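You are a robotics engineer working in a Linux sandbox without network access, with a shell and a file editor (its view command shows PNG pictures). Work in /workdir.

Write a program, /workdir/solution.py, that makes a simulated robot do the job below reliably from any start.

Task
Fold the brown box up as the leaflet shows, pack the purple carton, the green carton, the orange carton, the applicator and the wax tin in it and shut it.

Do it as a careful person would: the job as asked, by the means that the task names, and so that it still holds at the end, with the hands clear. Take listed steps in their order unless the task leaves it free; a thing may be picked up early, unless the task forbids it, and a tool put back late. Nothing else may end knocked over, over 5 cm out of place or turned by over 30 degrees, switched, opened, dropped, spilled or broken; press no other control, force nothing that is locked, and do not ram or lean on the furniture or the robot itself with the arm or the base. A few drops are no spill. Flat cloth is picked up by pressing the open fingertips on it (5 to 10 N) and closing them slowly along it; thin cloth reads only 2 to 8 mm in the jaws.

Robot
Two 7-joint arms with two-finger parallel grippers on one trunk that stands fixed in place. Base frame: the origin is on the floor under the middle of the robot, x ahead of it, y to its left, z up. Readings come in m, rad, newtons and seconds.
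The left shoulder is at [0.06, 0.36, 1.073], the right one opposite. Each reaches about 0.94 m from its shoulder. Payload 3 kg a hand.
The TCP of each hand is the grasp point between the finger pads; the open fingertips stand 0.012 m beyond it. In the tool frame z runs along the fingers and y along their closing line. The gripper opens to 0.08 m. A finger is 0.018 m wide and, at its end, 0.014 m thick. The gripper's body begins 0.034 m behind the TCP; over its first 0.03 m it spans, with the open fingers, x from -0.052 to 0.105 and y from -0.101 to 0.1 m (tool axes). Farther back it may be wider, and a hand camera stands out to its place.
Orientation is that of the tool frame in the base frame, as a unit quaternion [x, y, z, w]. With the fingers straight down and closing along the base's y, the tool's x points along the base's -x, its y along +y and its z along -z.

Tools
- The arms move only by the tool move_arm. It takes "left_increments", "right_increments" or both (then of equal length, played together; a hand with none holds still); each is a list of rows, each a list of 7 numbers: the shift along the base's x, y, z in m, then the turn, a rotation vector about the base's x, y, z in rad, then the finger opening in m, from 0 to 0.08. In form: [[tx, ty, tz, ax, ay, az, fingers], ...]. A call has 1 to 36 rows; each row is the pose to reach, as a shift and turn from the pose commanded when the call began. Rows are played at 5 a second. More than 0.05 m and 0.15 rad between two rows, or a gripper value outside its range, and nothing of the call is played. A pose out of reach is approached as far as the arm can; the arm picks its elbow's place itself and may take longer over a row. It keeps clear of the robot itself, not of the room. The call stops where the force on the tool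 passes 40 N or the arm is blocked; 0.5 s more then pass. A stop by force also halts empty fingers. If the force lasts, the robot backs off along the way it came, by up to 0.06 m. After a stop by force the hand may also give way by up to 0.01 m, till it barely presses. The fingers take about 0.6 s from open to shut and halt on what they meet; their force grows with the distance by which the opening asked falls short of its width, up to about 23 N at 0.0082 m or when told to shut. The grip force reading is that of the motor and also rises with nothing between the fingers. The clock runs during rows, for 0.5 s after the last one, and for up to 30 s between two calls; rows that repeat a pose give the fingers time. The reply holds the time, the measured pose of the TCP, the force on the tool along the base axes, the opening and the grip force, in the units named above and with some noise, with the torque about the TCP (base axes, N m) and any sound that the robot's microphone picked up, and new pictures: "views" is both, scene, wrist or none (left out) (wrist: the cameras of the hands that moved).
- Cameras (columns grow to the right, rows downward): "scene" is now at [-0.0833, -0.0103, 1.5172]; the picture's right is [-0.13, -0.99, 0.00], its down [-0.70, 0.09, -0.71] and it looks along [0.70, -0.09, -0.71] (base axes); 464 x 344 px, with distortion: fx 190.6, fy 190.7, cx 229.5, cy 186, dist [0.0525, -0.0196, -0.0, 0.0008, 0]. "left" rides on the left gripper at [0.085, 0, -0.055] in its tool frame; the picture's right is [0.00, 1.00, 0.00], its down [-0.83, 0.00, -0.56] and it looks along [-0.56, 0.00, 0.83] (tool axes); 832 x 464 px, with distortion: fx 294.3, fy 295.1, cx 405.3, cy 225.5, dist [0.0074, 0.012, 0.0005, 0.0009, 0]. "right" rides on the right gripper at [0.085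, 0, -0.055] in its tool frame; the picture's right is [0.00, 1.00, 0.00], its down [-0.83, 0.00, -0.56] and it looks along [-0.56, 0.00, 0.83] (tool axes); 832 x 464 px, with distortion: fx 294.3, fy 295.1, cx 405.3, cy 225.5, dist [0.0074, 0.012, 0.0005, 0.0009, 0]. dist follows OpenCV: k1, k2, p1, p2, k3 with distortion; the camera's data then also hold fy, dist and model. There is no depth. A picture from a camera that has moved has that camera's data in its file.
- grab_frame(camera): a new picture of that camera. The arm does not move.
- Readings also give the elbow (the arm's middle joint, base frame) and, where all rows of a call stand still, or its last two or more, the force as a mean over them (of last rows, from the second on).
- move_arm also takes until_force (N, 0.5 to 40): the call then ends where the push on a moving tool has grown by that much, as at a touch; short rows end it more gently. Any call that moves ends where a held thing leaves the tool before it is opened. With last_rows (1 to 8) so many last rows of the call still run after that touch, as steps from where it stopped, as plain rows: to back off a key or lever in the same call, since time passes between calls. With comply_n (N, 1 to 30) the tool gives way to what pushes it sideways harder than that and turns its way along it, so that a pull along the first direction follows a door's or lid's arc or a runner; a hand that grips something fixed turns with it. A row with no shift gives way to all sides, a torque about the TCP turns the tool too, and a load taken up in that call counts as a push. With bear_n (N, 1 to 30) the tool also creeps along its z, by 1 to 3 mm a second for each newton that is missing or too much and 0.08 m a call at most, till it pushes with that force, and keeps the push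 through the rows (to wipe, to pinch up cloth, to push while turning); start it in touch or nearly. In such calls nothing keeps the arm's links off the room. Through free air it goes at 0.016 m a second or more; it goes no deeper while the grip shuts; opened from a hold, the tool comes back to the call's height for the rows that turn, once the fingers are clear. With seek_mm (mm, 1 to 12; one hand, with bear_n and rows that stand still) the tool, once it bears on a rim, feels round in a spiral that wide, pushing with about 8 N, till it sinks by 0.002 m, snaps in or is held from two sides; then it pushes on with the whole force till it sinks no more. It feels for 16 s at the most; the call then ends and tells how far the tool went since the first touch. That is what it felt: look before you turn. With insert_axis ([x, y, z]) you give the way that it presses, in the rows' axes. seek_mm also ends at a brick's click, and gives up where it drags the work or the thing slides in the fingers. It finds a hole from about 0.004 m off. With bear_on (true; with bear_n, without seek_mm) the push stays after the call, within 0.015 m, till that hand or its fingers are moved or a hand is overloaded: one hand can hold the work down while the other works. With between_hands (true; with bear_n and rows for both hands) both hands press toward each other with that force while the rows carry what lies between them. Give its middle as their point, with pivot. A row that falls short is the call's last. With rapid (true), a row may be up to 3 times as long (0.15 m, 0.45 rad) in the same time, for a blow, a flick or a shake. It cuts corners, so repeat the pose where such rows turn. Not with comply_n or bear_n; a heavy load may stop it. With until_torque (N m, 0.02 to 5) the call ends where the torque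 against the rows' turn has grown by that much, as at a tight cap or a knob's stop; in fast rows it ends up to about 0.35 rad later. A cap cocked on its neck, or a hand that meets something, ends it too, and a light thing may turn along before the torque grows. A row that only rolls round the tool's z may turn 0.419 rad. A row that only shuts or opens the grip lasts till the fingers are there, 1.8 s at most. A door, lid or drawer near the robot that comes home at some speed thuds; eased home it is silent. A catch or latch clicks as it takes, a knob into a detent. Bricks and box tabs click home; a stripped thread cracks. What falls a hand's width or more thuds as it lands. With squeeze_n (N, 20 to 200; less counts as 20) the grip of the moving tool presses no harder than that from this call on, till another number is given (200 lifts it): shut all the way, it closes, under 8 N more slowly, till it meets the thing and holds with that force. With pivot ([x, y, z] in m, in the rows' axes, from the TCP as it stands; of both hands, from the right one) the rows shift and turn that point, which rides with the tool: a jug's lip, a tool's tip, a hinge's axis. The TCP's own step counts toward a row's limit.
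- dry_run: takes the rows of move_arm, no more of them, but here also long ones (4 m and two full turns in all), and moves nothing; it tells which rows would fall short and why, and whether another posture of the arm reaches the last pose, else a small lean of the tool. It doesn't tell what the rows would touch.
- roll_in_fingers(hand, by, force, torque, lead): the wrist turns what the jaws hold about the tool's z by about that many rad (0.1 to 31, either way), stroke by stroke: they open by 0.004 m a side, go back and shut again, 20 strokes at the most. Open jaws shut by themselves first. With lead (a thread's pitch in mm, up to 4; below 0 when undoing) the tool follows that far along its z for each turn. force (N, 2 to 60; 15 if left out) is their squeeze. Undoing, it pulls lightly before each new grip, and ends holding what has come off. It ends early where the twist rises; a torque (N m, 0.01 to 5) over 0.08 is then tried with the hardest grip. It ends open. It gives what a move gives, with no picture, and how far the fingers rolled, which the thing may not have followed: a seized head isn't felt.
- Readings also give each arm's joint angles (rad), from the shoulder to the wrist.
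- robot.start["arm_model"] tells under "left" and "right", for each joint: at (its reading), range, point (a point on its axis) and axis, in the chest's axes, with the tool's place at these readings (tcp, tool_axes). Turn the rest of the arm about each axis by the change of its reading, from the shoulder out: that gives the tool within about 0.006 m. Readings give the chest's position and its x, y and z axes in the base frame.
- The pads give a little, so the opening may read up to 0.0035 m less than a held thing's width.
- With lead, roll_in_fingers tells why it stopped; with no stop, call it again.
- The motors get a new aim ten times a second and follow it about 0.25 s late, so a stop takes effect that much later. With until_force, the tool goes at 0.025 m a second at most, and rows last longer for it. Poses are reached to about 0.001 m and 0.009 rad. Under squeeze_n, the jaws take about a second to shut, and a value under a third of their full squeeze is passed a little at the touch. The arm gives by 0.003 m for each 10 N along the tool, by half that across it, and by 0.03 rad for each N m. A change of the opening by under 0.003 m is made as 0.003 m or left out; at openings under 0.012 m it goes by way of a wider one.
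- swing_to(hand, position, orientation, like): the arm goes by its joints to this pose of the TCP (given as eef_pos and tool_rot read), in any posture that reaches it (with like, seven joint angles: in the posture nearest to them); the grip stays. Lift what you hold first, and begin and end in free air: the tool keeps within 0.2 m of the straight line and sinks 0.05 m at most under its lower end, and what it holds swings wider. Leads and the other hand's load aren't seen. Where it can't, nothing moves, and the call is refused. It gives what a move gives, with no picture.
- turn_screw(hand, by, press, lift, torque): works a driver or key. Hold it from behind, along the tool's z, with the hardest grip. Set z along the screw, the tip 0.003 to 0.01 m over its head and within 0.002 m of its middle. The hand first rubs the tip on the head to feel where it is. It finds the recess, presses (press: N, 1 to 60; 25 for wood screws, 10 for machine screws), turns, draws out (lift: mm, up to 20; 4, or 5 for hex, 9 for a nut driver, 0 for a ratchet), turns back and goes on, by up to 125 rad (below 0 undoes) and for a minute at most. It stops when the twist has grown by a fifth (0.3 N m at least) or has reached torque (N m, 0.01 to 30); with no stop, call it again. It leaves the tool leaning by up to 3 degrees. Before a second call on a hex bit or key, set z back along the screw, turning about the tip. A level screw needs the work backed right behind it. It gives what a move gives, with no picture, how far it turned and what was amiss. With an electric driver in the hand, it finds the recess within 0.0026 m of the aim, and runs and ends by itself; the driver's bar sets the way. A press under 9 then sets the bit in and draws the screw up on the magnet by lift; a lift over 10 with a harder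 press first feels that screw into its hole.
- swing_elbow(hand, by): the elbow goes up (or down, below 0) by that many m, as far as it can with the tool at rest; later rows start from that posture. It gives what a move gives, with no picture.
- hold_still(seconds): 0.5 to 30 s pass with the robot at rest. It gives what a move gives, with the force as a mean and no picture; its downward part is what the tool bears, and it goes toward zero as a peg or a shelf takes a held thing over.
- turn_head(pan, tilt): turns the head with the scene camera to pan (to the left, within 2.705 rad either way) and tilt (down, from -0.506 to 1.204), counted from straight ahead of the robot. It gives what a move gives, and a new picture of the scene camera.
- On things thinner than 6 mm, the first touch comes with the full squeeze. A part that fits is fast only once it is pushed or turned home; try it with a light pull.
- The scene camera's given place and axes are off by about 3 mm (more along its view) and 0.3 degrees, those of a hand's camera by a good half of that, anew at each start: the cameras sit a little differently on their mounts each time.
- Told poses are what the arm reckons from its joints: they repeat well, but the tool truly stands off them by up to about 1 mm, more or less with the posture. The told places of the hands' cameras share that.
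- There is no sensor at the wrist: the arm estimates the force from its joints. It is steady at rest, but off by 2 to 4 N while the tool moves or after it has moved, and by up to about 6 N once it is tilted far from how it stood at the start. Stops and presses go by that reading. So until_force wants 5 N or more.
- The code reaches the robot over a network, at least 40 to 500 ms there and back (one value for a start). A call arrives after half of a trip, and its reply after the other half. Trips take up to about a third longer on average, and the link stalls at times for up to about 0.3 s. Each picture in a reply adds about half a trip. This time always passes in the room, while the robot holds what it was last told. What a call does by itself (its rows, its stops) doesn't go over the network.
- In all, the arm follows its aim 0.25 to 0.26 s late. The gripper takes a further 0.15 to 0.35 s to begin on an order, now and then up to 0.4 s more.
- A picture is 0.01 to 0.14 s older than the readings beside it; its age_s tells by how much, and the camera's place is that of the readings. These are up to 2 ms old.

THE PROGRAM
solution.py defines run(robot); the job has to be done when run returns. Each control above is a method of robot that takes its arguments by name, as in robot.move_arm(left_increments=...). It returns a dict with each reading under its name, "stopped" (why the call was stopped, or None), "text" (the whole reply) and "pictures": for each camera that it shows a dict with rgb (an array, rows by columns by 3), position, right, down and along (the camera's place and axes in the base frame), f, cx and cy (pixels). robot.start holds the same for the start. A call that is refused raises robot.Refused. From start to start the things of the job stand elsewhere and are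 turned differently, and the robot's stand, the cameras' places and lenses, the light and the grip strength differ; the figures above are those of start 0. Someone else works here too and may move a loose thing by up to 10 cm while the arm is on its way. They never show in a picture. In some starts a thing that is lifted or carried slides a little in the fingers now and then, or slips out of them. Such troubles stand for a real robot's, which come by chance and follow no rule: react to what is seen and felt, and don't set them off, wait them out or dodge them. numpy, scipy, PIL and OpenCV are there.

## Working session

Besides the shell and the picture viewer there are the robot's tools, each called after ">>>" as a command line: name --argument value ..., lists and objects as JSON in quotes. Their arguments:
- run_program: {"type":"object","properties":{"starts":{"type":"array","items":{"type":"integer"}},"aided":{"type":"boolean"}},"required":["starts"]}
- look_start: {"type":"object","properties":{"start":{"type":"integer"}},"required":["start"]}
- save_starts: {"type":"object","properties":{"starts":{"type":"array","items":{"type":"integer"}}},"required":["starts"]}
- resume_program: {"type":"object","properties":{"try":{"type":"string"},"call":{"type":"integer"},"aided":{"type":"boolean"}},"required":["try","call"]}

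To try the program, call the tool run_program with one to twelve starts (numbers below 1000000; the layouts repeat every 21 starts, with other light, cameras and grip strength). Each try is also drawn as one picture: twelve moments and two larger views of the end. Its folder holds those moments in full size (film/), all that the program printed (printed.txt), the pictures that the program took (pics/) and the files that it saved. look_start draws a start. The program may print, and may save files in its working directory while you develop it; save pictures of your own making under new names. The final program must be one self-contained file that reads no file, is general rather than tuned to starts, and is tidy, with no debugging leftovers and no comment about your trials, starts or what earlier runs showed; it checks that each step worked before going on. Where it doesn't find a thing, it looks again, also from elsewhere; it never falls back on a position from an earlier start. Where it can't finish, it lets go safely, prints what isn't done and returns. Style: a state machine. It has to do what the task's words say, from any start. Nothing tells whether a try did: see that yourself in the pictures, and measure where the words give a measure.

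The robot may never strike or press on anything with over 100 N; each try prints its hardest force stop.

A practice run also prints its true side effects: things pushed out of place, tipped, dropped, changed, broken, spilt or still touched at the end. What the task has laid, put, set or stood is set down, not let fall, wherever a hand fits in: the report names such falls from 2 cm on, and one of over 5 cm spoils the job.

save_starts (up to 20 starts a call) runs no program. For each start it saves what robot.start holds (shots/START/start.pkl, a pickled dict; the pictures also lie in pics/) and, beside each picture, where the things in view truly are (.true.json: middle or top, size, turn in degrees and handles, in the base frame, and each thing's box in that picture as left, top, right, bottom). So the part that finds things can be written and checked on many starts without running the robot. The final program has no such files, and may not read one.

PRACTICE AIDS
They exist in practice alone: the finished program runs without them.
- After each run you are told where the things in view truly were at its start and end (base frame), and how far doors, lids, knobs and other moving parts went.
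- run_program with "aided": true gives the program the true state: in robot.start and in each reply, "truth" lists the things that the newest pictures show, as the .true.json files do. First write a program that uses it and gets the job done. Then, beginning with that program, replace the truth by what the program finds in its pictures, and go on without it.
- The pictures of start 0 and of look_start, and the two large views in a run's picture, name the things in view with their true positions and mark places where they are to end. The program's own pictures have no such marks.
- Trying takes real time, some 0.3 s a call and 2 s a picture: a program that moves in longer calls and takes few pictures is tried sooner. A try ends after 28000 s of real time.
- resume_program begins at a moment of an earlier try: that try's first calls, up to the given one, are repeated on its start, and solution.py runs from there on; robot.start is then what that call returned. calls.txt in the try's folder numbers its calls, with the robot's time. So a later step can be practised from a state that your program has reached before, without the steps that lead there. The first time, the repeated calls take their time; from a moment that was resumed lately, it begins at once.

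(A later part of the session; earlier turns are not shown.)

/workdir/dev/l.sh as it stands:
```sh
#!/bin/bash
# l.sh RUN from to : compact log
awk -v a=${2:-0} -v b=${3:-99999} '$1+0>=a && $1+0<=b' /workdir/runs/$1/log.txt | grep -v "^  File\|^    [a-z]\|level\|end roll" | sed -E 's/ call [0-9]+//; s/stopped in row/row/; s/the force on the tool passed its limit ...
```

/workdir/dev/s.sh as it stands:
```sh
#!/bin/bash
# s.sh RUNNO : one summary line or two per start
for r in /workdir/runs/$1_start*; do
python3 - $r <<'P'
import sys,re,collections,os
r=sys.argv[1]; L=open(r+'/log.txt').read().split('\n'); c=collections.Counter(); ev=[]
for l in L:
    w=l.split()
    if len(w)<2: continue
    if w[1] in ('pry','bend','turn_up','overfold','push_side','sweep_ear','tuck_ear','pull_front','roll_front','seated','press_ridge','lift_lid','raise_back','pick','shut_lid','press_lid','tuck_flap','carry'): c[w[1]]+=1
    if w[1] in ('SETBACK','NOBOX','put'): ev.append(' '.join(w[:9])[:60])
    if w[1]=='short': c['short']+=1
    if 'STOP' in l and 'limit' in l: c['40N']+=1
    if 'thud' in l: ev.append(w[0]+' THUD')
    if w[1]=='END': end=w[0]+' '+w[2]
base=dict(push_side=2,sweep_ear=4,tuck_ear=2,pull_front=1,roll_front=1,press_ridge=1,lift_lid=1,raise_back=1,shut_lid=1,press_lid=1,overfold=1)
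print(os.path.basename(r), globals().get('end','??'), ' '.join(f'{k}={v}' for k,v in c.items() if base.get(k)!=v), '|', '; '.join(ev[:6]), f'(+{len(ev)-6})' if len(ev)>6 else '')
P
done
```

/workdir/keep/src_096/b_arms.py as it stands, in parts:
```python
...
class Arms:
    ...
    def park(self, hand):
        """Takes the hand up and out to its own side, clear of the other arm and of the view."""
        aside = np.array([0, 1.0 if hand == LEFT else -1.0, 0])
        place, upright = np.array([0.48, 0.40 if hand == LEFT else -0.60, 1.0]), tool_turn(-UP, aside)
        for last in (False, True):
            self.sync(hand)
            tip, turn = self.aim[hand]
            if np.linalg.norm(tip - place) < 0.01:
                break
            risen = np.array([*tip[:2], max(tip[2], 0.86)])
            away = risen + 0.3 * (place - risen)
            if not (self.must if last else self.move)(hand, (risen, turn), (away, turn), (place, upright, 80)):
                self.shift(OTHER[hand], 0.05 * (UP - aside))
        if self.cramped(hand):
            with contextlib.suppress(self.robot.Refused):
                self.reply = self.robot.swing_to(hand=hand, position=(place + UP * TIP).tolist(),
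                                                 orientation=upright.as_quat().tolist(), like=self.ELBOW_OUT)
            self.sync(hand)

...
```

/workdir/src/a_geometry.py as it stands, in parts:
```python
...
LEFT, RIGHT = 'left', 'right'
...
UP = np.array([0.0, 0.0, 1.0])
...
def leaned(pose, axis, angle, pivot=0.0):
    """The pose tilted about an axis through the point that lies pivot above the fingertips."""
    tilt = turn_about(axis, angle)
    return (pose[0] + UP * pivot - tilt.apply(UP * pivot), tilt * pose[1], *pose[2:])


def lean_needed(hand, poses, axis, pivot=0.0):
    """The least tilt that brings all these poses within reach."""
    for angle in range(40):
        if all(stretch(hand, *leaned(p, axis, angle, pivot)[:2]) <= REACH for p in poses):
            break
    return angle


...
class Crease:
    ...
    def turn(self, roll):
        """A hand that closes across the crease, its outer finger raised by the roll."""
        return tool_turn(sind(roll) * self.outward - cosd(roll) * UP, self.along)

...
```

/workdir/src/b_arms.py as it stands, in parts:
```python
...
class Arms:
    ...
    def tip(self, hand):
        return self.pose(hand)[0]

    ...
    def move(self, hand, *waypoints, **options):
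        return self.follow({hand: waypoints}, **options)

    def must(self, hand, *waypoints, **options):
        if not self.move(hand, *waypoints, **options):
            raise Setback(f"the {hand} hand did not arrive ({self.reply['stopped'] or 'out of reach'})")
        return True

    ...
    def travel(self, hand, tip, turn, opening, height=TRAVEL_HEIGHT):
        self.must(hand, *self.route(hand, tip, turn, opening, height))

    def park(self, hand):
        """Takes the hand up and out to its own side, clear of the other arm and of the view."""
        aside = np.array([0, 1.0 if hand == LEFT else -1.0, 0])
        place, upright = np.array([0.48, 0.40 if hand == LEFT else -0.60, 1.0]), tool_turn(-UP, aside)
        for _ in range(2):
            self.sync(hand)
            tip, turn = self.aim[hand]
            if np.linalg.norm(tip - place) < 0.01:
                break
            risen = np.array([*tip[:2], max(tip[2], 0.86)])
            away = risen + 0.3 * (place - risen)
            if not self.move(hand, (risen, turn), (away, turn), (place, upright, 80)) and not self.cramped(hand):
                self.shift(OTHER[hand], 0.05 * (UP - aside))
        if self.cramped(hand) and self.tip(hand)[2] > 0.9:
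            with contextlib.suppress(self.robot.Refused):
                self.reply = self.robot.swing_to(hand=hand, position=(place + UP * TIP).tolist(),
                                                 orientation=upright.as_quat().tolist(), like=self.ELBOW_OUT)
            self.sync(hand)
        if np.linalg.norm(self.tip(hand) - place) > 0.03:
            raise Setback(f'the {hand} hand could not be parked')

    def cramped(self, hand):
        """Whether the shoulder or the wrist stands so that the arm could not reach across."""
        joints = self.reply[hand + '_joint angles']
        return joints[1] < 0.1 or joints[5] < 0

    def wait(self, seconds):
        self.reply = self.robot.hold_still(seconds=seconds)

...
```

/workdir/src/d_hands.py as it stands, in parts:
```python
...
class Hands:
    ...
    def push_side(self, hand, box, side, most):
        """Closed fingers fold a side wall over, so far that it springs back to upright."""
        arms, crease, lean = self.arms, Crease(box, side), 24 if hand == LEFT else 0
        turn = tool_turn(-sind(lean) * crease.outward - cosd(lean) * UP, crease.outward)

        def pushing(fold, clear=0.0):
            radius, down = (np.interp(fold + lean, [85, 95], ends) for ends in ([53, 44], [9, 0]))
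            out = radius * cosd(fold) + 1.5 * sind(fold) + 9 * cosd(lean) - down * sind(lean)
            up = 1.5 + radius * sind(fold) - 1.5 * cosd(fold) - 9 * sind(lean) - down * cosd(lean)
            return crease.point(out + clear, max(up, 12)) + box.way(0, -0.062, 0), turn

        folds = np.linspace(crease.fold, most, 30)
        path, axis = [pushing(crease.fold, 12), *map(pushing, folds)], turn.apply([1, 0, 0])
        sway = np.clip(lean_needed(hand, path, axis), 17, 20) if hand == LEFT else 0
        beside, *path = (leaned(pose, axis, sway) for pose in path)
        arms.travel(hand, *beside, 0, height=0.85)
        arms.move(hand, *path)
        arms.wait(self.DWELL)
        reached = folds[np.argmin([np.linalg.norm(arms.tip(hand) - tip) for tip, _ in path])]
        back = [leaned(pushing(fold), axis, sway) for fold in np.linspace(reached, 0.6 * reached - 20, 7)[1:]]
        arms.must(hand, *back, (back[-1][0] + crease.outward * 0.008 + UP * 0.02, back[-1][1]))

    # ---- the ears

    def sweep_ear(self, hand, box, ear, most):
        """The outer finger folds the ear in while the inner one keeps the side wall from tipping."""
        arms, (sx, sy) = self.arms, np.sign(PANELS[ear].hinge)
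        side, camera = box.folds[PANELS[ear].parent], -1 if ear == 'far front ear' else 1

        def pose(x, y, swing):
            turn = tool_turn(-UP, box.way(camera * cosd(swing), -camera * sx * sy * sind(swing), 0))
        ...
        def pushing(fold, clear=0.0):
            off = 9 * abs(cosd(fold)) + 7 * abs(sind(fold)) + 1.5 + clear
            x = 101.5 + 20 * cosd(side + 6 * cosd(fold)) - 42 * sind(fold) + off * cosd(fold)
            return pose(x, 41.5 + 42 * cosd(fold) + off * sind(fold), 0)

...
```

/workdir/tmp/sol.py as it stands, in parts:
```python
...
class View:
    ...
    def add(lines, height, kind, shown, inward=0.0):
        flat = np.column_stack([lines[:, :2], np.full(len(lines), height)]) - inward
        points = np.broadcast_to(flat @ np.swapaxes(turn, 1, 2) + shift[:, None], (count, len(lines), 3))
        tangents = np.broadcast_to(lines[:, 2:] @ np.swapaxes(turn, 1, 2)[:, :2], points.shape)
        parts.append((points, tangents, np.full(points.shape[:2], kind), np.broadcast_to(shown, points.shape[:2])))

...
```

>>> run_program --starts '[22,23,24,25,26,28,29,30]' --aided true

```text
start 22: the program ran to its end; ended at 2036 s after 806 calls; force stops 4, the hardest at 40 N; side effects: none; picture: runs/099_start22/film.png
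truly, at the start (base frame, m): brown box middle [0.668, -0.23, 0.741], turned 160.0 degrees; purple carton middle [0.588, 0.091, 0.757], turned -87.0 degrees; brown box inside top [0.668, -0.232, 0.743], turned 160.0 degrees; green carton middle [0.653, 0.095, 0.753], turned -87.0 degrees; orange carton middle [0.717, 0.099, 0.754], turned -87.0 degrees; applicator middle [0.776, 0.102, 0.755], turned -87.0 degrees; wax tin middle [0.841, 0.106, 0.754], turned -87.0 degrees; brown box back wall middle [0.627, -0.341, 0.741], turned to -0.0 degrees (shut 90.0, open 0.0); brown box right side middle [0.548, -0.186, 0.741], turned to -0.0 degrees (shut 90.0, open 0.0); brown box right back ear middle [0.508, -0.296, 0.741], turned to 0.0 degrees (shut 90.0, open 0.0); brown box front wall middle [0.709, -0.119, 0.741], turned to -0.0 degrees (shut 90.0, open 0.0); brown box right front ear middle [0.589, -0.076, 0.741], turned to -0.0 degrees (shut 90.0, open 0.0); brown box left side middle [0.789, -0.274, 0.741], turned to 0.0 degrees (shut 90.0, open 0.0); brown box lid middle [0.588, -0.447, 0.741], turned to -0.0 degrees (shut 90.0, open 0.0); brown box left back ear middle [0.748, -0.385, 0.741], turned to 0.0 degrees (shut 90.0, open 0.0); brown box right lid wing middle [0.477, -0.41, 0.741], turned to 0.0 degrees (shut 90.0, open 0.0)
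truly, at the end (base frame, m): brown box middle [0.641, -0.185, 0.741], turned -175.0 degrees; purple carton middle [0.691, -0.154, 0.756], turned -85.0 degrees; green carton middle [0.597, -0.23, 0.752], turned -85.0 degrees; orange carton middle [0.642, -0.162, 0.753], turned -85.0 degrees; wax tin middle [0.686, -0.228, 0.753], turned 23.0 degrees; teal towel middle [0.698, -0.72, 0.759], its own corners [[0.714, -0.713, 0.741], [0.76, -0.8, 0.741], [0.714, -0.752, 0.791], [0.6, -0.624, 0.741]], 29% lying open; brown box back wall middle [0.649, -0.276, 0.768], turned to 90.3 degrees (shut 90.0, open 0.0)
truly, parts that move: brown box back wall turns from 90 (shut) to 0 (open) degrees: -0 at the start, -0.5 to 90.3 on the way, 90.3 at the end; brown box right side turns from 90 (shut) to 0 (open) degrees: -0 at the start, -0 to 143.9 on the way, 89.4 at the end; brown box right back ear turns from 90 (shut) to 0 (open) degrees: 0 at the start, -21.1 to 148.4 on the way, 89.8 at the end; brown box front wall turns from 90 (shut) to 0 (open) degrees: -0 at the start, -0.2 to 90.5 on the way, 89.5 at the end; brown box right front ear turns from 90 (shut) to 0 (open) degrees: -0 at the start, -21.1 to 139.3 on the way, 89.6 at the end; brown box left side turns from 90 (shut) to 0 (open) degrees: 0 at the start, 0 to 141.1 on the way, 89.3 at the end; brown box lid turns from 90 (shut) to 0 (open) degrees: -0 at the start, -0.8 to 90.8 on the way, 90.8 at the end; brown box left back ear turns from 90 (shut) to 0 (open) degrees: 0 at the start, -10.8 to 145.3 on the way, 89.8 at the end
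END State.DONE 2035.6

start 23: the program ran to its end; ended at 2028 s after 705 calls; force stops 0; side effects: none; picture: runs/099_start23/film.png
truly, at the start (base frame, m): brown box middle [0.669, -0.187, 0.741], turned 168.0 degrees; purple carton middle [0.617, 0.2, 0.757], turned -107.0 degrees; brown box inside top [0.668, -0.189, 0.743], turned 168.0 degrees; green carton middle [0.679, 0.18, 0.753], turned -107.0 degrees; orange carton middle [0.74, 0.161, 0.754], turned -107.0 degrees; applicator middle [0.797, 0.144, 0.755], turned -107.0 degrees; wax tin middle [0.859, 0.124, 0.754], turned -107.0 degrees; brown box right side middle [0.544, -0.16, 0.741], turned to -0.0 degrees (shut 90.0, open 0.0); brown box right back ear middle [0.519, -0.275, 0.741], turned to 0.0 degrees (shut 90.0, open 0.0); brown box right front ear middle [0.568, -0.045, 0.741], turned to -0.0 degrees (shut 90.0, open 0.0); brown box back wall middle [0.644, -0.303, 0.741], turned to -0.0 degrees (shut 90.0, open 0.0); brown box right lid wing middle [0.505, -0.392, 0.741], turned to 0.0 degrees (shut 90.0, open 0.0); blue goods tray middle [0.737, 0.162, 0.744], turned -107.0 degrees; brown box front wall middle [0.694, -0.071, 0.741], turned to -0.0 degrees (shut 90.0, open 0.0); brown box wall top middle [0.7, -0.042, 0.741], turned to -0.0 degrees (shut 90.0, open 0.0); brown box lid middle [0.621, -0.413, 0.741], turned to 0.0 degrees (shut 90.0, open 0.0)
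truly, at the end (base frame, m): wax tin middle [0.68, -0.232, 0.753], turned 165.0 degrees; teal towel middle [0.698, -0.67, 0.759], its own corners [[0.714, -0.663, 0.741], [0.76, -0.75, 0.741], [0.714, -0.702, 0.791], [0.6, -0.574, 0.741]], 29% lying open; brown box back wall middle [0.643, -0.278, 0.768], turned to 90.4 degrees (shut 90.0, open 0.0); blue goods tray middle [0.737, 0.162, 0.744], turned -107.0 degrees
truly, parts that move: brown box right side turns from 90 (shut) to 0 (open) degrees: -0 at the start, -0 to 142.8 on the way, 89.3 at the end; brown box right back ear turns from 90 (shut) to 0 (open) degrees: 0 at the start, -18 to 148.4 on the way, 89.9 at the end; brown box right front ear turns from 90 (shut) to 0 (open) degrees: -0 at the start, -18 to 139.6 on the way, 89.6 at the end; brown box back wall turns from 90 (shut) to 0 (open) degrees: -0 at the start, -1.1 to 90.4 on the way, 90.4 at the end; brown box right lid wing turns from 90 (shut) to 0 (open) degrees: 0 at the start, 0 to 97.6 on the way, 88 at the end; brown box front wall turns from 90 (shut) to 0 (open) degrees: -0 at the start, -0.1 to 90.5 on the way, 89.5 at the end; brown box wall top turns from 90 (shut) to 0 (open) degrees: -0 at the start, -0.1 to 111.3 on the way, 90.5 at the end; brown box lid turns from 90 (shut) to 0 (open) degrees: 0 at the start, -0.8 to 90.7 on the way, 90.7 at the end
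END State.DONE 2027.5

start 24: the program ran to its end; ended at 1775 s after 667 calls; force stops 1, the hardest at 40 N; side effects: none; picture: runs/099_start24/film.png
truly, at the start (base frame, m): brown box middle [0.728, -0.317, 0.741], turned -173.0 degrees; purple carton middle [0.851, 0.164, 0.757], turned 130.0 degrees; brown box inside top [0.728, -0.319, 0.743], turned -173.0 degrees; green carton middle [0.801, 0.122, 0.753], turned 130.0 degrees; orange carton middle [0.753, 0.081, 0.754], turned 130.0 degrees; applicator middle [0.708, 0.043, 0.755], turned 130.0 degrees; wax tin middle [0.658, 0.001, 0.754], turned 130.0 degrees; brown box right front ear middle [0.587, -0.216, 0.741], turned to -0.0 degrees (shut 90.0, open 0.0); brown box right side middle [0.601, -0.333, 0.741], turned to 0.0 degrees (shut 90.0, open 0.0); blue goods tray middle [0.756, 0.083, 0.744], turned 130.0 degrees; brown box front wall middle [0.714, -0.2, 0.741], turned to -0.0 degrees (shut 90.0, open 0.0); brown box wall top middle [0.71, -0.17, 0.741], turned to -0.0 degrees (shut 90.0, open 0.0); brown box inner wall middle [0.706, -0.141, 0.741], turned to -0.0 degrees (shut 90.0, open 0.0); brown box right back ear middle [0.615, -0.45, 0.741], turned to 0.0 degrees (shut 90.0, open 0.0); brown box back wall middle [0.742, -0.435, 0.741], turned to -0.0 degrees (shut 90.0, open 0.0)
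truly, at the end (base frame, m): purple carton middle [0.73, -0.253, 0.756], turned -86.0 degrees; brown box back wall middle [0.686, -0.372, 0.768], turned to 90.5 degrees (shut 90.0, open 0.0); brown box right lid wing middle [0.583, -0.289, 0.772], turned to 88.0 degrees (shut 90.0, open 0.0); teal towel middle [0.748, -0.771, 0.759], its own corners [[0.764, -0.763, 0.741], [0.81, -0.85, 0.741], [0.764, -0.802, 0.791], [0.643, -0.704, 0.741]], 28% lying open; brown box right side middle [0.578, -0.288, 0.768], turned to 89.3 degrees (shut 90.0, open 0.0); brown box lid middle [0.68, -0.285, 0.793], turned to 90.7 degrees (shut 90.0, open 0.0)
truly, parts that move: brown box right front ear turns from 90 (shut) to 0 (open) degrees: -0 at the start, -15.3 to 132.6 on the way, 89.6 at the end; brown box right side turns from 90 (shut) to 0 (open) degrees: 0 at the start, 0 to 142 on the way, 89.3 at the end; brown box front wall turns from 90 (shut) to 0 (open) degrees: -0 at the start, -0.2 to 90.5 on the way, 89.5 at the end; brown box wall top turns from 90 (shut) to 0 (open) degrees: -0 at the start, -0.1 to 112.7 on the way, 90.8 at the end; brown box inner wall turns from 90 (shut) to 0 (open) degrees: -0 at the start, -2.6 to 109.2 on the way, 88.4 at the end; brown box right back ear turns from 90 (shut) to 0 (open) degrees: 0 at the start, -15.2 to 151.3 on the way, 90 at the end; brown box back wall turns from 90 (shut) to 0 (open) degrees: -0 at the start, -1 to 90.5 on the way, 90.5 at the end; brown box left front ear turns from 90 (shut) to 0 (open) degrees: -0 at the start, -9.9 to 141.3 on the way, 89.6 at the end
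END State.DONE 1774.7

start 25: the program ran to its end; ended at 1946 s after 721 calls; force stops 2, the hardest at 40 N; side effects: none; picture: runs/099_start25/film.png
truly, at the start (base frame, m): brown box middle [0.723, -0.262, 0.741], turned -178.0 degrees; purple carton middle [0.633, 0.044, 0.757], turned -91.0 degrees; brown box inside top [0.723, -0.264, 0.743], turned -178.0 degrees; green carton middle [0.698, 0.044, 0.753], turned -91.0 degrees; orange carton middle [0.762, 0.043, 0.754], turned -91.0 degrees; applicator middle [0.821, 0.043, 0.755], turned -91.0 degrees; wax tin middle [0.886, 0.042, 0.754], turned -91.0 degrees; brown box right side middle [0.595, -0.266, 0.741], turned to 0.0 degrees (shut 90.0, open 0.0); brown box right back ear middle [0.598, -0.383, 0.741], turned to 0.0 degrees (shut 90.0, open 0.0); blue goods tray middle [0.758, 0.043, 0.744], turned -91.0 degrees; brown box back wall middle [0.726, -0.38, 0.741], turned to -0.0 degrees (shut 90.0, open 0.0); brown box right front ear middle [0.592, -0.148, 0.741], turned to -0.0 degrees (shut 90.0, open 0.0); brown box front wall middle [0.72, -0.144, 0.741], turned to -0.0 degrees (shut 90.0, open 0.0); brown box right lid wing middle [0.611, -0.5, 0.741], turned to 0.0 degrees (shut 90.0, open 0.0); brown box wall top middle [0.719, -0.114, 0.741], turned to -0.0 degrees (shut 90.0, open 0.0); brown box lid middle [0.729, -0.493, 0.741], turned to 0.0 degrees (shut 90.0, open 0.0)
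truly, at the end (base frame, m): brown box middle [0.673, -0.231, 0.741], turned -176.0 degrees; wax tin middle [0.715, -0.274, 0.753], turned -149.0 degrees; teal towel middle [0.748, -0.77, 0.759], its own corners [[0.764, -0.763, 0.741], [0.81, -0.85, 0.741], [0.764, -0.802, 0.791], [0.65, -0.674, 0.741]], 29% lying open; brown box back wall middle [0.678, -0.323, 0.768], turned to 90.5 degrees (shut 90.0, open 0.0); brown box right lid wing middle [0.575, -0.239, 0.772], turned to 88.0 degrees (shut 90.0, open 0.0); brown box right side middle [0.571, -0.238, 0.768], turned to 89.5 degrees (shut 90.0, open 0.0)
truly, parts that move: brown box right side turns from 90 (shut) to 0 (open) degrees: 0 at the start, 0 to 142.2 on the way, 89.5 at the end; brown box right back ear turns from 90 (shut) to 0 (open) degrees: 0 at the start, -16.5 to 150 on the way, 90 at the end; brown box back wall turns from 90 (shut) to 0 (open) degrees: -0 at the start, -1.2 to 90.5 on the way, 90.5 at the end; brown box right front ear turns from 90 (shut) to 0 (open) degrees: -0 at the start, -16.5 to 139 on the way, 89.6 at the end; brown box front wall turns from 90 (shut) to 0 (open) degrees: -0 at the start, -0.9 to 90.5 on the way, 89.5 at the end; brown box right lid wing turns from 90 (shut) to 0 (open) degrees: 0 at the start, 0 to 98.9 on the way, 88 at the end; brown box wall top turns from 90 (shut) to 0 (open) degrees: -0 at the start, -0.1 to 115.8 on the way, 91 at the end; brown box lid turns from 90 (shut) to 0 (open) degrees: 0 at the start, -0.9 to 90.8 on the way, 90.8 at the end
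END State.DONE 1946.2

start 26: the program ran to its end; ended at 2059 s after 780 calls; force stops 1, the hardest at 40 N; side effects: none; picture: runs/099_start26/film.png
truly, at the start (base frame, m): brown box middle [0.728, -0.324, 0.741], turned 170.0 degrees; purple carton middle [0.627, -0.011, 0.757], turned -76.0 degrees; brown box inside top [0.728, -0.326, 0.743], turned 170.0 degrees; green carton middle [0.69, 0.005, 0.753], turned -76.0 degrees; orange carton middle [0.752, 0.02, 0.754], turned -76.0 degrees; applicator middle [0.809, 0.035, 0.755], turned -76.0 degrees; wax tin middle [0.872, 0.051, 0.754], turned -76.0 degrees; brown box right side middle [0.602, -0.303, 0.741], turned to 0.0 degrees (shut 90.0, open 0.0); brown box right back ear middle [0.582, -0.418, 0.741], turned to 0.0 degrees (shut 90.0, open 0.0); brown box back wall middle [0.708, -0.441, 0.741], turned to -0.0 degrees (shut 90.0, open 0.0); brown box right front ear middle [0.622, -0.187, 0.741], turned to -0.0 degrees (shut 90.0, open 0.0); brown box right lid wing middle [0.572, -0.536, 0.741], turned to 0.0 degrees (shut 90.0, open 0.0); brown box front wall middle [0.748, -0.208, 0.741], turned to -0.0 degrees (shut 90.0, open 0.0); brown box wall top middle [0.753, -0.178, 0.741], turned to -0.0 degrees (shut 90.0, open 0.0); brown box lid middle [0.689, -0.552, 0.741], turned to 0.0 degrees (shut 90.0, open 0.0); brown box inner wall middle [0.758, -0.149, 0.741], turned to -0.0 degrees (shut 90.0, open 0.0)
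truly, at the end (base frame, m): brown box middle [0.641, -0.291, 0.741], turned -176.0 degrees; wax tin middle [0.685, -0.334, 0.753], turned -147.0 degrees; brown box back wall middle [0.648, -0.382, 0.768], turned to 90.5 degrees (shut 90.0, open 0.0); teal towel middle [0.697, -0.77, 0.758], its own corners [[0.713, -0.762, 0.742], [0.76, -0.85, 0.741], [0.713, -0.801, 0.789], [0.586, -0.704, 0.741]], 29% lying open; brown box right lid wing middle [0.544, -0.3, 0.772], turned to 88.0 degrees (shut 90.0, open 0.0); brown box right side middle [0.54, -0.299, 0.768], turned to 89.5 degrees (shut 90.0, open 0.0); brown box lid middle [0.642, -0.296, 0.793], turned to 90.7 degrees (shut 90.0, open 0.0)
truly, parts that move: brown box right side turns from 90 (shut) to 0 (open) degrees: 0 at the start, 0 to 142.8 on the way, 89.5 at the end; brown box right back ear turns from 90 (shut) to 0 (open) degrees: 0 at the start, -18.1 to 150.4 on the way, 90 at the end; brown box back wall turns from 90 (shut) to 0 (open) degrees: -0 at the start, -0.9 to 90.5 on the way, 90.5 at the end; brown box right front ear turns from 90 (shut) to 0 (open) degrees: -0 at the start, -18.1 to 132.9 on the way, 89.6 at the end; brown box right lid wing turns from 90 (shut) to 0 (open) degrees: 0 at the start, 0 to 94.3 on the way, 88 at the end; brown box front wall turns from 90 (shut) to 0 (open) degrees: -0 at the start, -0.3 to 90.5 on the way, 89.5 at the end; brown box wall top turns from 90 (shut) to 0 (open) degrees: -0 at the start, -0.1 to 126.2 on the way, 90.5 at the end; brown box lid turns from 90 (shut) to 0 (open) degrees: 0 at the start, -0.8 to 90.7 on the way, 90.7 at the end
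END State.DONE 2058.5

start 28: the program ran to its end; ended at 2044 s after 747 calls; force stops 1, the hardest at 40 N; side effects: none; picture: runs/099_start28/film.png
truly, at the start (base frame, m): brown box middle [0.719, -0.225, 0.741], turned -180.0 degrees; purple carton middle [0.861, 0.108, 0.757], turned 58.0 degrees; brown box inside top [0.719, -0.226, 0.743], turned -180.0 degrees; green carton middle [0.806, 0.143, 0.753], turned 58.0 degrees; orange carton middle [0.752, 0.177, 0.754], turned 58.0 degrees; applicator middle [0.702, 0.208, 0.755], turned 58.0 degrees; wax tin middle [0.647, 0.243, 0.754], turned 58.0 degrees; brown box right side middle [0.59, -0.225, 0.741], turned to 0.0 degrees (shut 90.0, open 0.0); brown box right back ear middle [0.591, -0.342, 0.741], turned to 0.0 degrees (shut 90.0, open 0.0); brown box right front ear middle [0.591, -0.107, 0.741], turned to -0.0 degrees (shut 90.0, open 0.0); brown box right lid wing middle [0.601, -0.46, 0.741], turned to 0.0 degrees (shut 90.0, open 0.0); brown box back wall middle [0.719, -0.343, 0.741], turned to -0.0 degrees (shut 90.0, open 0.0); blue goods tray middle [0.755, 0.174, 0.744], turned 58.0 degrees; brown box front wall middle [0.719, -0.106, 0.741], turned to -0.0 degrees (shut 90.0, open 0.0); brown box wall top middle [0.719, -0.077, 0.741], turned to -0.0 degrees (shut 90.0, open 0.0); brown box inner wall middle [0.719, -0.047, 0.741], turned to -0.0 degrees (shut 90.0, open 0.0)
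truly, at the end (base frame, m): brown box middle [0.668, -0.192, 0.741], turned -176.0 degrees; wax tin middle [0.711, -0.234, 0.753], turned 77.0 degrees; teal towel middle [0.748, -0.72, 0.759], its own corners [[0.764, -0.713, 0.741], [0.81, -0.8, 0.741], [0.764, -0.752, 0.791], [0.65, -0.624, 0.741]], 29% lying open; brown box back wall middle [0.675, -0.283, 0.768], turned to 90.5 degrees (shut 90.0, open 0.0); blue goods tray middle [0.755, 0.174, 0.744], turned 58.0 degrees
truly, parts that move: brown box right side turns from 90 (shut) to 0 (open) degrees: 0 at the start, -0.1 to 142.6 on the way, 89.3 at the end; brown box right back ear turns from 90 (shut) to 0 (open) degrees: 0 at the start, -17.6 to 148.4 on the way, 90 at the end; brown box right front ear turns from 90 (shut) to 0 (open) degrees: -0 at the start, -17.6 to 140.2 on the way, 89.6 at the end; brown box right lid wing turns from 90 (shut) to 0 (open) degrees: 0 at the start, 0 to 97.2 on the way, 88 at the end; brown box back wall turns from 90 (shut) to 0 (open) degrees: -0 at the start, -1.2 to 90.5 on the way, 90.5 at the end; brown box front wall turns from 90 (shut) to 0 (open) degrees: -0 at the start, -0.1 to 90.5 on the way, 89.5 at the end; brown box wall top turns from 90 (shut) to 0 (open) degrees: -0 at the start, -0 to 134.9 on the way, 91.2 at the end; brown box inner wall turns from 90 (shut) to 0 (open) degrees: -0 at the start, -2.6 to 109 on the way, 88 at the end
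END State.DONE 2044.3

start 29: the program ran to its end; ended at 1945 s after 760 calls; force stops 0; side effects: none; picture: runs/099_start29/film.png
truly, at the start (base frame, m): brown box middle [0.679, -0.132, 0.741], turned 171.0 degrees; purple carton middle [0.687, 0.262, 0.757], turned -98.0 degrees; brown box inside top [0.679, -0.134, 0.743], turned 171.0 degrees; green carton middle [0.751, 0.253, 0.753], turned -98.0 degrees; orange carton middle [0.814, 0.243, 0.754], turned -98.0 degrees; applicator middle [0.873, 0.235, 0.755], turned -98.0 degrees; wax tin middle [0.937, 0.225, 0.754], turned -98.0 degrees; brown box back wall middle [0.661, -0.249, 0.741], turned to -0.0 degrees (shut 90.0, open 0.0); brown box right back ear middle [0.535, -0.228, 0.741], turned to 0.0 degrees (shut 90.0, open 0.0); brown box right side middle [0.553, -0.112, 0.741], turned to 0.0 degrees (shut 90.0, open 0.0); brown box left back ear middle [0.788, -0.268, 0.741], turned to 0.0 degrees (shut 90.0, open 0.0); brown box lid middle [0.643, -0.361, 0.741], turned to 0.0 degrees (shut 90.0, open 0.0); brown box left side middle [0.806, -0.152, 0.741], turned to 0.0 degrees (shut 90.0, open 0.0); brown box right lid wing middle [0.526, -0.346, 0.741], turned to 0.0 degrees (shut 90.0, open 0.0); brown box front wall middle [0.698, -0.015, 0.741], turned to -0.0 degrees (shut 90.0, open 0.0); brown box right front ear middle [0.571, 0.004, 0.741], turned to -0.0 degrees (shut 90.0, open 0.0)
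truly, at the end (base frame, m): wax tin middle [0.682, -0.215, 0.753], turned -170.0 degrees; teal towel middle [0.698, -0.62, 0.759], its own corners [[0.714, -0.613, 0.741], [0.76, -0.7, 0.741], [0.714, -0.652, 0.791], [0.599, -0.526, 0.741]], 29% lying open; brown box back wall middle [0.645, -0.263, 0.768], turned to 90.5 degrees (shut 90.0, open 0.0)
truly, parts that move: brown box back wall turns from 90 (shut) to 0 (open) degrees: -0 at the start, -1.5 to 90.5 on the way, 90.5 at the end; brown box right back ear turns from 90 (shut) to 0 (open) degrees: 0 at the start, -19.2 to 149.8 on the way, 90 at the end; brown box right side turns from 90 (shut) to 0 (open) degrees: 0 at the start, 0 to 143.2 on the way, 89.3 at the end; brown box left back ear turns from 90 (shut) to 0 (open) degrees: 0 at the start, -11.2 to 144.2 on the way, 90 at the end; brown box lid turns from 90 (shut) to 0 (open) degrees: 0 at the start, -0.8 to 90.7 on the way, 90.7 at the end; brown box left side turns from 90 (shut) to 0 (open) degrees: 0 at the start, 0 to 141.3 on the way, 89.3 at the end; brown box right lid wing turns from 90 (shut) to 0 (open) degrees: 0 at the start, 0 to 100.1 on the way, 88 at the end; brown box front wall turns from 90 (shut) to 0 (open) degrees: -0 at the start, -0.2 to 90.5 on the way, 89.5 at the end
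END State.DONE 1945.0

start 30: the program ran to its end; ended at 2198 s after 799 calls; force stops 1, the hardest at 40 N; side effects: none; picture: runs/099_start30/film.png
truly, at the start (base frame, m): brown box middle [0.683, -0.227, 0.741], turned -171.0 degrees; purple carton middle [0.586, 0.068, 0.757], turned -85.0 degrees; brown box inside top [0.683, -0.229, 0.743], turned -171.0 degrees; green carton middle [0.65, 0.074, 0.753], turned -85.0 degrees; orange carton middle [0.714, 0.08, 0.754], turned -85.0 degrees; applicator middle [0.773, 0.086, 0.755], turned -85.0 degrees; wax tin middle [0.838, 0.092, 0.754], turned -85.0 degrees; brown box right side middle [0.556, -0.247, 0.741], turned to 0.0 degrees (shut 90.0, open 0.0); brown box right front ear middle [0.538, -0.13, 0.741], turned to -0.0 degrees (shut 90.0, open 0.0); brown box right back ear middle [0.574, -0.363, 0.741], turned to 0.0 degrees (shut 90.0, open 0.0); brown box front wall middle [0.665, -0.11, 0.741], turned to -0.0 degrees (shut 90.0, open 0.0); brown box wall top middle [0.66, -0.08, 0.741], turned to -0.0 degrees (shut 90.0, open 0.0); brown box inner wall middle [0.656, -0.051, 0.741], turned to -0.0 degrees (shut 90.0, open 0.0); brown box back wall middle [0.701, -0.344, 0.741], turned to -0.0 degrees (shut 90.0, open 0.0); blue goods tray middle [0.71, 0.08, 0.744], turned -85.0 degrees; brown box right lid wing middle [0.602, -0.477, 0.741], turned to 0.0 degrees (shut 90.0, open 0.0)
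truly, at the end (base frame, m): brown box middle [0.638, -0.21, 0.741], turned -176.0 degrees; purple carton middle [0.689, -0.182, 0.756], turned -87.0 degrees; green carton middle [0.593, -0.255, 0.752], turned -87.0 degrees; orange carton middle [0.639, -0.191, 0.753], turned -87.0 degrees; wax tin middle [0.681, -0.254, 0.753], turned 28.0 degrees; teal towel middle [0.698, -0.77, 0.759], its own corners [[0.714, -0.763, 0.741], [0.76, -0.85, 0.741], [0.714, -0.802, 0.791], [0.6, -0.674, 0.741]], 29% lying open; brown box back wall middle [0.644, -0.301, 0.768], turned to 90.5 degrees (shut 90.0, open 0.0)
truly, parts that move: brown box right side turns from 90 (shut) to 0 (open) degrees: 0 at the start, 0 to 143.1 on the way, 89.4 at the end; brown box right front ear turns from 90 (shut) to 0 (open) degrees: -0 at the start, -18.8 to 140.7 on the way, 89.6 at the end; brown box right back ear turns from 90 (shut) to 0 (open) degrees: 0 at the start, -18.8 to 149.4 on the way, 90 at the end; brown box front wall turns from 90 (shut) to 0 (open) degrees: -0 at the start, -0.1 to 90.5 on the way, 89.5 at the end; brown box wall top turns from 90 (shut) to 0 (open) degrees: -0 at the start, -0.1 to 110.9 on the way, 90.3 at the end; brown box inner wall turns from 90 (shut) to 0 (open) degrees: -0 at the start, -2.7 to 109.8 on the way, 88.9 at the end; brown box back wall turns from 90 (shut) to 0 (open) degrees: -0 at the start, -1.3 to 90.5 on the way, 90.5 at the end; brown box right lid wing turns from 90 (shut) to 0 (open) degrees: 0 at the start, 0 to 98.8 on the way, 88 at the end
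END State.DONE 2197.8
```

```bash
cd /workdir; cp -r src keep/src_099; dev/s.sh 099; for s in 22 23 24 25 26 28 29 30; do echo -n "$s: "; grep "goods.*in: pur" runs/099_start$s/log.txt | tail -1 | sed 's/.*in://' | tr -s ' ' | tr '\n' ' '; grep -A1 press_lid runs/099_start$s/log.txt | grep -o "> [0-9.]\{4\}" | tr '\n' ' '; echo; done
```

```text
099_start22 2036 State.DONE pry=10 40N=4 bend=8 carry=9 seated=1 turn_up=2 overfold=3 pick=10 |  
099_start23 2028 State.DONE pry=5 carry=5 bend=6 turn_up=3 seated=4 short=5 pick=10 | 1155 SETBACK the right hand did not arrive (out 
099_start24 1775 State.DONE pry=7 short=5 carry=6 bend=5 40N=1 turn_up=3 seated=3 pick=8 | 142 SETBACK the left hand could not be parked 
099_start25 1946 State.DONE pry=8 bend=8 carry=6 40N=2 turn_up=3 seated=1 pick=8 |  
099_start26 2058 State.DONE pry=8 carry=10 bend=10 40N=1 seated=2 turn_up=3 pick=8 | 1626 SETBACK the fingers met something beside the green 
099_start28 2044 State.DONE pry=7 push_side=3 carry=5 short=1 bend=7 40N=1 seated=1 turn_up=2 pick=10 | 249 SETBACK the right hand did not arrive (out; 1577 SETBACK the green carton is not where it 
099_start29 1945 State.DONE pry=11 carry=6 bend=6 turn_up=2 seated=1 pick=10 |  
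099_start30 2198 State.DONE pry=7 carry=5 40N=1 bend=6 turn_up=2 roll_front=3 seated=13 pick=11 | 1765 SETBACK the orange carton is not between the; 1962 SETBACK the wax tin slipped out 
22:  pur[-52. -26.] gre[50. 42.] ora[ -2. -22.] app[ 50. -32.] wax[-41. 45.] > 53.8 
23:  pur[-53. -24.] gre[49. 41.] ora[ -2. -23.] app[ 50. -33.] wax[-40. 45.] > 53.6 
24:  pur[-52. -24.] gre[48. 41.] ora[ -2. -21.] app[ 52. -33.] wax[-40. 43.] > 53.6 
25:  pur[-53. -26.] gre[48. 39.] ora[ -2. -24.] app[ 50. -32.] wax[-40. 44.] > 53.6 
26:  pur[-53. -25.] gre[48. 39.] ora[ -2. -24.] app[ 50. -33.] wax[-40. 44.] > 53.9 
28:  pur[-52. -25.] gre[49. 41.] ora[ -2. -23.] app[ 52. -32.] wax[-39. 44.] > 53.9 
29:  pur[-53. -26.] gre[48. 42.] ora[ -2. -22.] app[ 50. -32.] wax[-41. 46.] > 53.6 
30:  pur[-52. -24.] gre[48. 41.] ora[ -2. -19.] app[ 51. -32.] wax[-41. 45.] > 53.3 
```

```bash
cd /workdir; W=250 dev/l.sh 099_start23 1120 1190; W=250 dev/l.sh 099_start24 40 175;  W=250 dev/l.sh 099_start28 215 300; W=130 dev/l.sh 099_start30 700 1075 | grep -v "held thing"
```

```text
 |  (0.628,-0.149,+2.3) LW=19
 1131 bend fold 18 w 45
 1153 short right [ 0.711 -0.401 0.846] by 0.035 0.38 stretch 0.564 F [-1. -2. -1.] ['bend', 'step_off', 'step_off', 'move'] [-0.017, 0.887, -0.133, 1.333, -2.866, -0.565, 1.246]
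 1155 short right [ 0.711 -0.401 0.846] by 0.034 0.37 stretch 0.564 F [-2. -1. -0.] ['step_off', 'step_off', 'must', 'move'] [-0.003, 0.885, -0.154, 1.339, -2.843, -0.572, 1.23]
 1155 SETBACK the right hand did not arrive (out of reach)
 1158 short right [ 0.695 -0.4 0.913] by 0.061 0.01 stretch 0.475 F [-1. 0. 0.] ['run', 'withdraw', 'retreat', 'move'] [0.014, 0.756, -0.175, 1.459, -2.838, -0.572, 1.215]
 1160 short right [ 0.48 -0.6 1. ] by 0.211 0.37 stretch 0.422 F [-1. 0. -0.] ['<lambda>', 'park', 'park', 'move'] [-0.178, 0.49, -0.106, 1.751, -2.859, -0.565, 1.061]
 1162 short right [ 0.48 -0.6 1. ] by 0.148 0.38 stretch 0.422 F [-1. 0. 0.] ['<lambda>', 'park', 'park', 'move'] [-0.298, 0.365, -0.093, 1.881, -2.819, -0.572, 0.916] |  (0.621,-0.149,+1.5) LW=44
 1174 turn_up fold 45 w 45

 42 parked right [-2.16 0.78 1.78 2.31 -0.83 1.19 -1.49]
 43 room edge 0.568 tray [ 0.596 -0.07 ] [0.92 0.238] towel -0.676 mount [ 1.4 0.7 -2.9 -2.3 0.5 -0.8] (0.728,-0.318,+6.9) 
 53 parked left [-2.05 0.7 2.02 2.51 -0.71 1.1 -1.12] |  (0.728,-0.317,+6.9)
 60 pry fold 0 w 53 |  (0.735,-0.317,+6.5) RS=20
 120 push_side left near side 147
 140 short left [0.48 0.4 1. ] by 0.698 1.68 stretch 0.364 F [-0. 0. 1.] ['fold_held', 'park', 'park', 'move'] [-1.702, -1.159, 2.368, 1.293, 0.838, 0.517, 0.59]
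 142 short left [0.48 0.4 1. ] by 0.697 1.68 stretch 0.364 F [-0. -0. -0.] ['fold_held', 'park', 'park', 'move'] [-1.702, -1.157, 2.367, 1.293, 0.84, 0.515, 0.59]
 142 SETBACK the left hand could not be parked
 144 short left [ 0.574 -0.261 0.94 ] by 0.097 0.00 stretch 0.629 F [-0. 0. -0.] ['run', 'withdraw', 'retreat', 'move'] [-1.702, -1.157, 2.367, 1.293, 0.84, 0.515, 0.59]
 148 short right [ 0.778 -0.333 0.843] by 0.008 0.01 stretch 0.629 F [-0. 1. -1.] ['run', 'withdraw', 'retreat', 'move'] [-0.737, 1.251, 1.183, 1.415, -1.175, 1.26, -2.702] |  (0.735,-0.317,+6.1) RS=82 RFE=-2
 165 carry
 |  (0.657,-0.191,+0.9) LS=19
 243 push_side right far side 147
 249 short right [ 0.828 -0.125 0.752] by 0.012 0.01 stretch 0.722 F [ 0. 2. -1.] ['push_side', 'travel', 'must', 'move'] [0.068, 1.567, 1.012, 0.449, -1.061, 1.34, -2.71]
 249 SETBACK the right hand did not arrive (out of reach) |  (0.657,-0.191,+1.0)
 279 bend fold 18 w 53
 296 STOP row 14 (right hand): 40N
 |  (0.630,-0.229,+0.2)
 706 turn_up fold 30 w 58.5 |  (0.629,-0.227,-0.0) WT=64
 742 carry |  (0.630,-0.199,-0.2)
 775 pull_front |  (0.631,-0.196,+0.2) FW=31 WT=51 RS=84 RBE=44 LS=83 LBE=47 E:FW-3
 809 roll_front
 852 seated (0.630,-0.193,+0.2) FW=89 WT=94 IW=67 RS=90 RFE=90 LS=87 LFE=90 0 [ 1. -0. 1.] [-0. 0. 5.]
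 860 seated (0.630,-0.193,+0.5) IW=68 0 [ 1. -0. 1.] [-0. 1. 6.]
 869 seated (0.630,-0.192,+0.6) WT=92 IW=70 0 [ 1. -0. 1.] [ 0. -1. 6.]
 878 seated (0.630,-0.192,+0.5) 0 [1. 0. 1.] [0. 0. 5.]
 886 seated (0.630,-0.192,+0.6) WT=89 IW=74 0 [1. 0. 1.] [0. 0. 5.]
 895 seated (0.630,-0.192,+0.6) WT=87 IW=77 0 [1. 0. 1.] [1. 0. 5.] |  (0.630,-0.196,+0.7) FW=52 WT=64 IW=44 RS=84 RFE=82 LS=83 LF
 916 roll_front
 954 seated (0.629,-0.194,+0.5) FW=89 WT=76 IW=94 RS=88 RFE=90 LFE=90 0 [-1. 0. 2.] [-0. -3. 5.]
 962 seated (0.629,-0.194,+0.5) IW=96 0 [-1. 0. 2.] [-0. -2. 5.]
 971 seated (0.628,-0.194,+0.9) WT=74 IW=98 0 [-1. 0. 1.] [ 0. -3. 6.]
 980 seated (0.628,-0.194,+0.9) IW=100 0 [-1. 0. 1.] [ 0. -2. 8.]
 989 seated (0.628,-0.194,+0.9) WT=72 IW=102 0 [-1. 0. 1.] [ 0. -2. 6.]
 998 seated (0.629,-0.195,+0.9) IW=105 0 [-1. 0. 1.] [ 0. -2. 7.] |  (0.629,-0.195,+0.7) LS=88
 1018 roll_front
 1040 SOUND heard: click, click
 1045 seated (0.629,-0.197,+0.7) WT=89 IW=90 0 [2. 1. 2.] [-2. -1. 6.] |  (0.629,-0.197,+0.7)
 1061 press_ridge
 1074 -> 55.40031197597783
```

```bash
cd /workdir; python3 - <<'E'
p='src/b_arms.py'; s=open(p).read()
s=s.replace("(place, upright, 80)) and not self.cramped(hand):","(place, upright, 80)):")
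open(p,'w').write(s)
p='src/d_hands.py'; s=open(p).read()
old=s[s.index("        folds = np.linspace(crease.fold, most, 30)\n"):s.index("    # ---- the ears")]
new='''        def in_reach(pose):
            if hand == LEFT:
                return leaned(pose, crease.outward, sway)
            return leaned(pose, crease.along, lean_needed(hand, [pose], crease.along))

        folds = np.linspace(crease.fold, most, 30)
        path = [pushing(crease.fold, 12), *map(pushing, folds)]
        sway = np.clip(lean_needed(hand, path, turn.apply([1, 0, 0])), 17, 20)
        beside, *path = map(in_reach, path)
        arms.travel(hand, *beside, 0, height=0.85)
        arms.move(hand, *path)
        arms.wait(self.DWELL)
        reached = folds[np.argmin([np.linalg.norm(arms.tip(hand) - tip) for tip, _ in path])]
        back = [in_reach(pushing(fold)) for fold in np.linspace(reached, 0.6 * reached - 20, 7)[1:]]
        arms.must(hand, *back, (back[-1][0] + crease.outward * 0.008 + UP * 0.02, back[-1][1]))

'''
new=new.replace("leaned(pose, crease.outward, sway)","leaned(pose, turn.apply([1, 0, 0]), sway)")
s=s.replace(old,new); open(p,'w').write(s)
E
grep -h -B6 -A3 "slipped out" runs/09[689]_start*/log.txt | grep -v "hover\|goods\|parked\|box (" | cut -c1-130 | tail -42
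```

```text
 1774 pick purple carton right pitch 0 open 42 call 692
 1781    moved purple carton [0.608, -0.018, 0.753] -> [0.608, -0.017, 0.783] -90.0 0
 1782    moved purple carton [0.608, -0.017, 0.783] -> [0.6, -0.02, 0.753] -87.0 0
 1782    STOP stopped in row 2 (right hand): the held thing left the tool; the commanded 
 1782    lost SETBACK the purple carton slipped out
--
 1954 pick wax tin left pitch 10 open 59 call 699
 1962    moved wax tin [0.838, 0.092, 0.754] -> [0.832, 0.084, 0.754] -81.0 0
 1962    STOP stopped in row 3 (left hand): the held thing left the tool; the commanded p
 1962    SETBACK the wax tin slipped out
```

```bash
cd /workdir; grep -h "held thing" runs/09[689]_start*/log.txt | grep -vc "in row"; grep -n '.\{121,\}' src/[a-f]_*.py | cut -c1-175; python3 - <<'E'
import ast,collections,re
src=''.join(open(f'/workdir/src/{f}.py').read() for f in 'a_geometry b_arms c_eyes d_hands e_pack f_job'.split())
t=ast.parse(src); names=set()
for n in ast.walk(t):
    if isinstance(n,(ast.FunctionDef,ast.ClassDef)): names.add(n.name)
    if isinstance(n,ast.Name) and isinstance(n.ctx,ast.Store): names.add(n.id)
    if isinstance(n,ast.Attribute) and isinstance(n.ctx,ast.Store): names.add(n.attr)
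    if isinstance(n,ast.arg): names.add(n.arg)
print([n for n in names if len(re.findall(r'\b'+n+r'\b',src))<2])
for f in ast.walk(t):
    if isinstance(f,ast.FunctionDef):
        st={n.id for n in ast.walk(f) if isinstance(n,ast.Name) and isinstance(n.ctx,ast.Store)}|{a.arg for a in f.args.args}
        ld={n.id for n in ast.walk(f) if isinstance(n,ast.Name) and isinstance(n.ctx,ast.Load)}
        u=st-ld-{'_','self'}
        if u: print(f.name,u)
E
```

```text
0
src/c_eyes.py:27:        self.told = np.array(picture['position'], float), np.array([picture[k] for k in ('right', 'down', 'along')], float)
src/c_eyes.py:114:        column, row = np.moveaxis(np.clip(self.project(points), 0, np.array(self.free.shape[::-1]) - 1).astype(int), -1, 0)
src/c_eyes.py:382:        for size, trust in [((length, width, height), 1.0)] + [((length, height, width), 0.87)] * (width - height > 3 and not tin):
src/c_eyes.py:402:                best, most = Good(self.name, np.array([*pose[:2], floor_at(pose)]), pose[2], size) if whole else None, score(pose)
src/d_hands.py:118:        if self.press_down(crease, roll, gap, CARD + 1.2, force, 0.6) and (not flat or self.level(crease, gap, table, force)):
src/d_hands.py:122:                if not arms.rows(RIGHT, [[*(-0.0005 * crease.outward), 0, 0, 0, asked / 1000]] * 3) or arms.grip(RIGHT) > 6:
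src/d_hands.py:163:        edge = np.array([crease.width * cosd(fold) + 1.5 * sind(fold), 1.5 + crease.width * sind(fold) - 1.5 * cosd(fold)])
src/d_hands.py:198:        arms.must(RIGHT, *arms.route(RIGHT, tip - turn.apply(UP * 0.035), turn, 80), (tip - turn.apply(UP * 0.006), turn))
src/d_hands.py:205:        return going and self.play([crease.stance(0, roll, 80), *((*crease.stance(0, r, gap), asked) for r, gap, asked in rows)])
src/d_hands.py:531:            if not arms.move(RIGHT, *home[first:first + 3]) or arms.force(RIGHT)[2] > (9 if slopes[first] < 170 else 14):
src/d_hands.py:535:        arms.move(RIGHT, *home[reached()::-2] if slope < 160 else [(arms.aim[RIGHT][0] + UP * 0.03, arms.aim[RIGHT][1])],
[]
```

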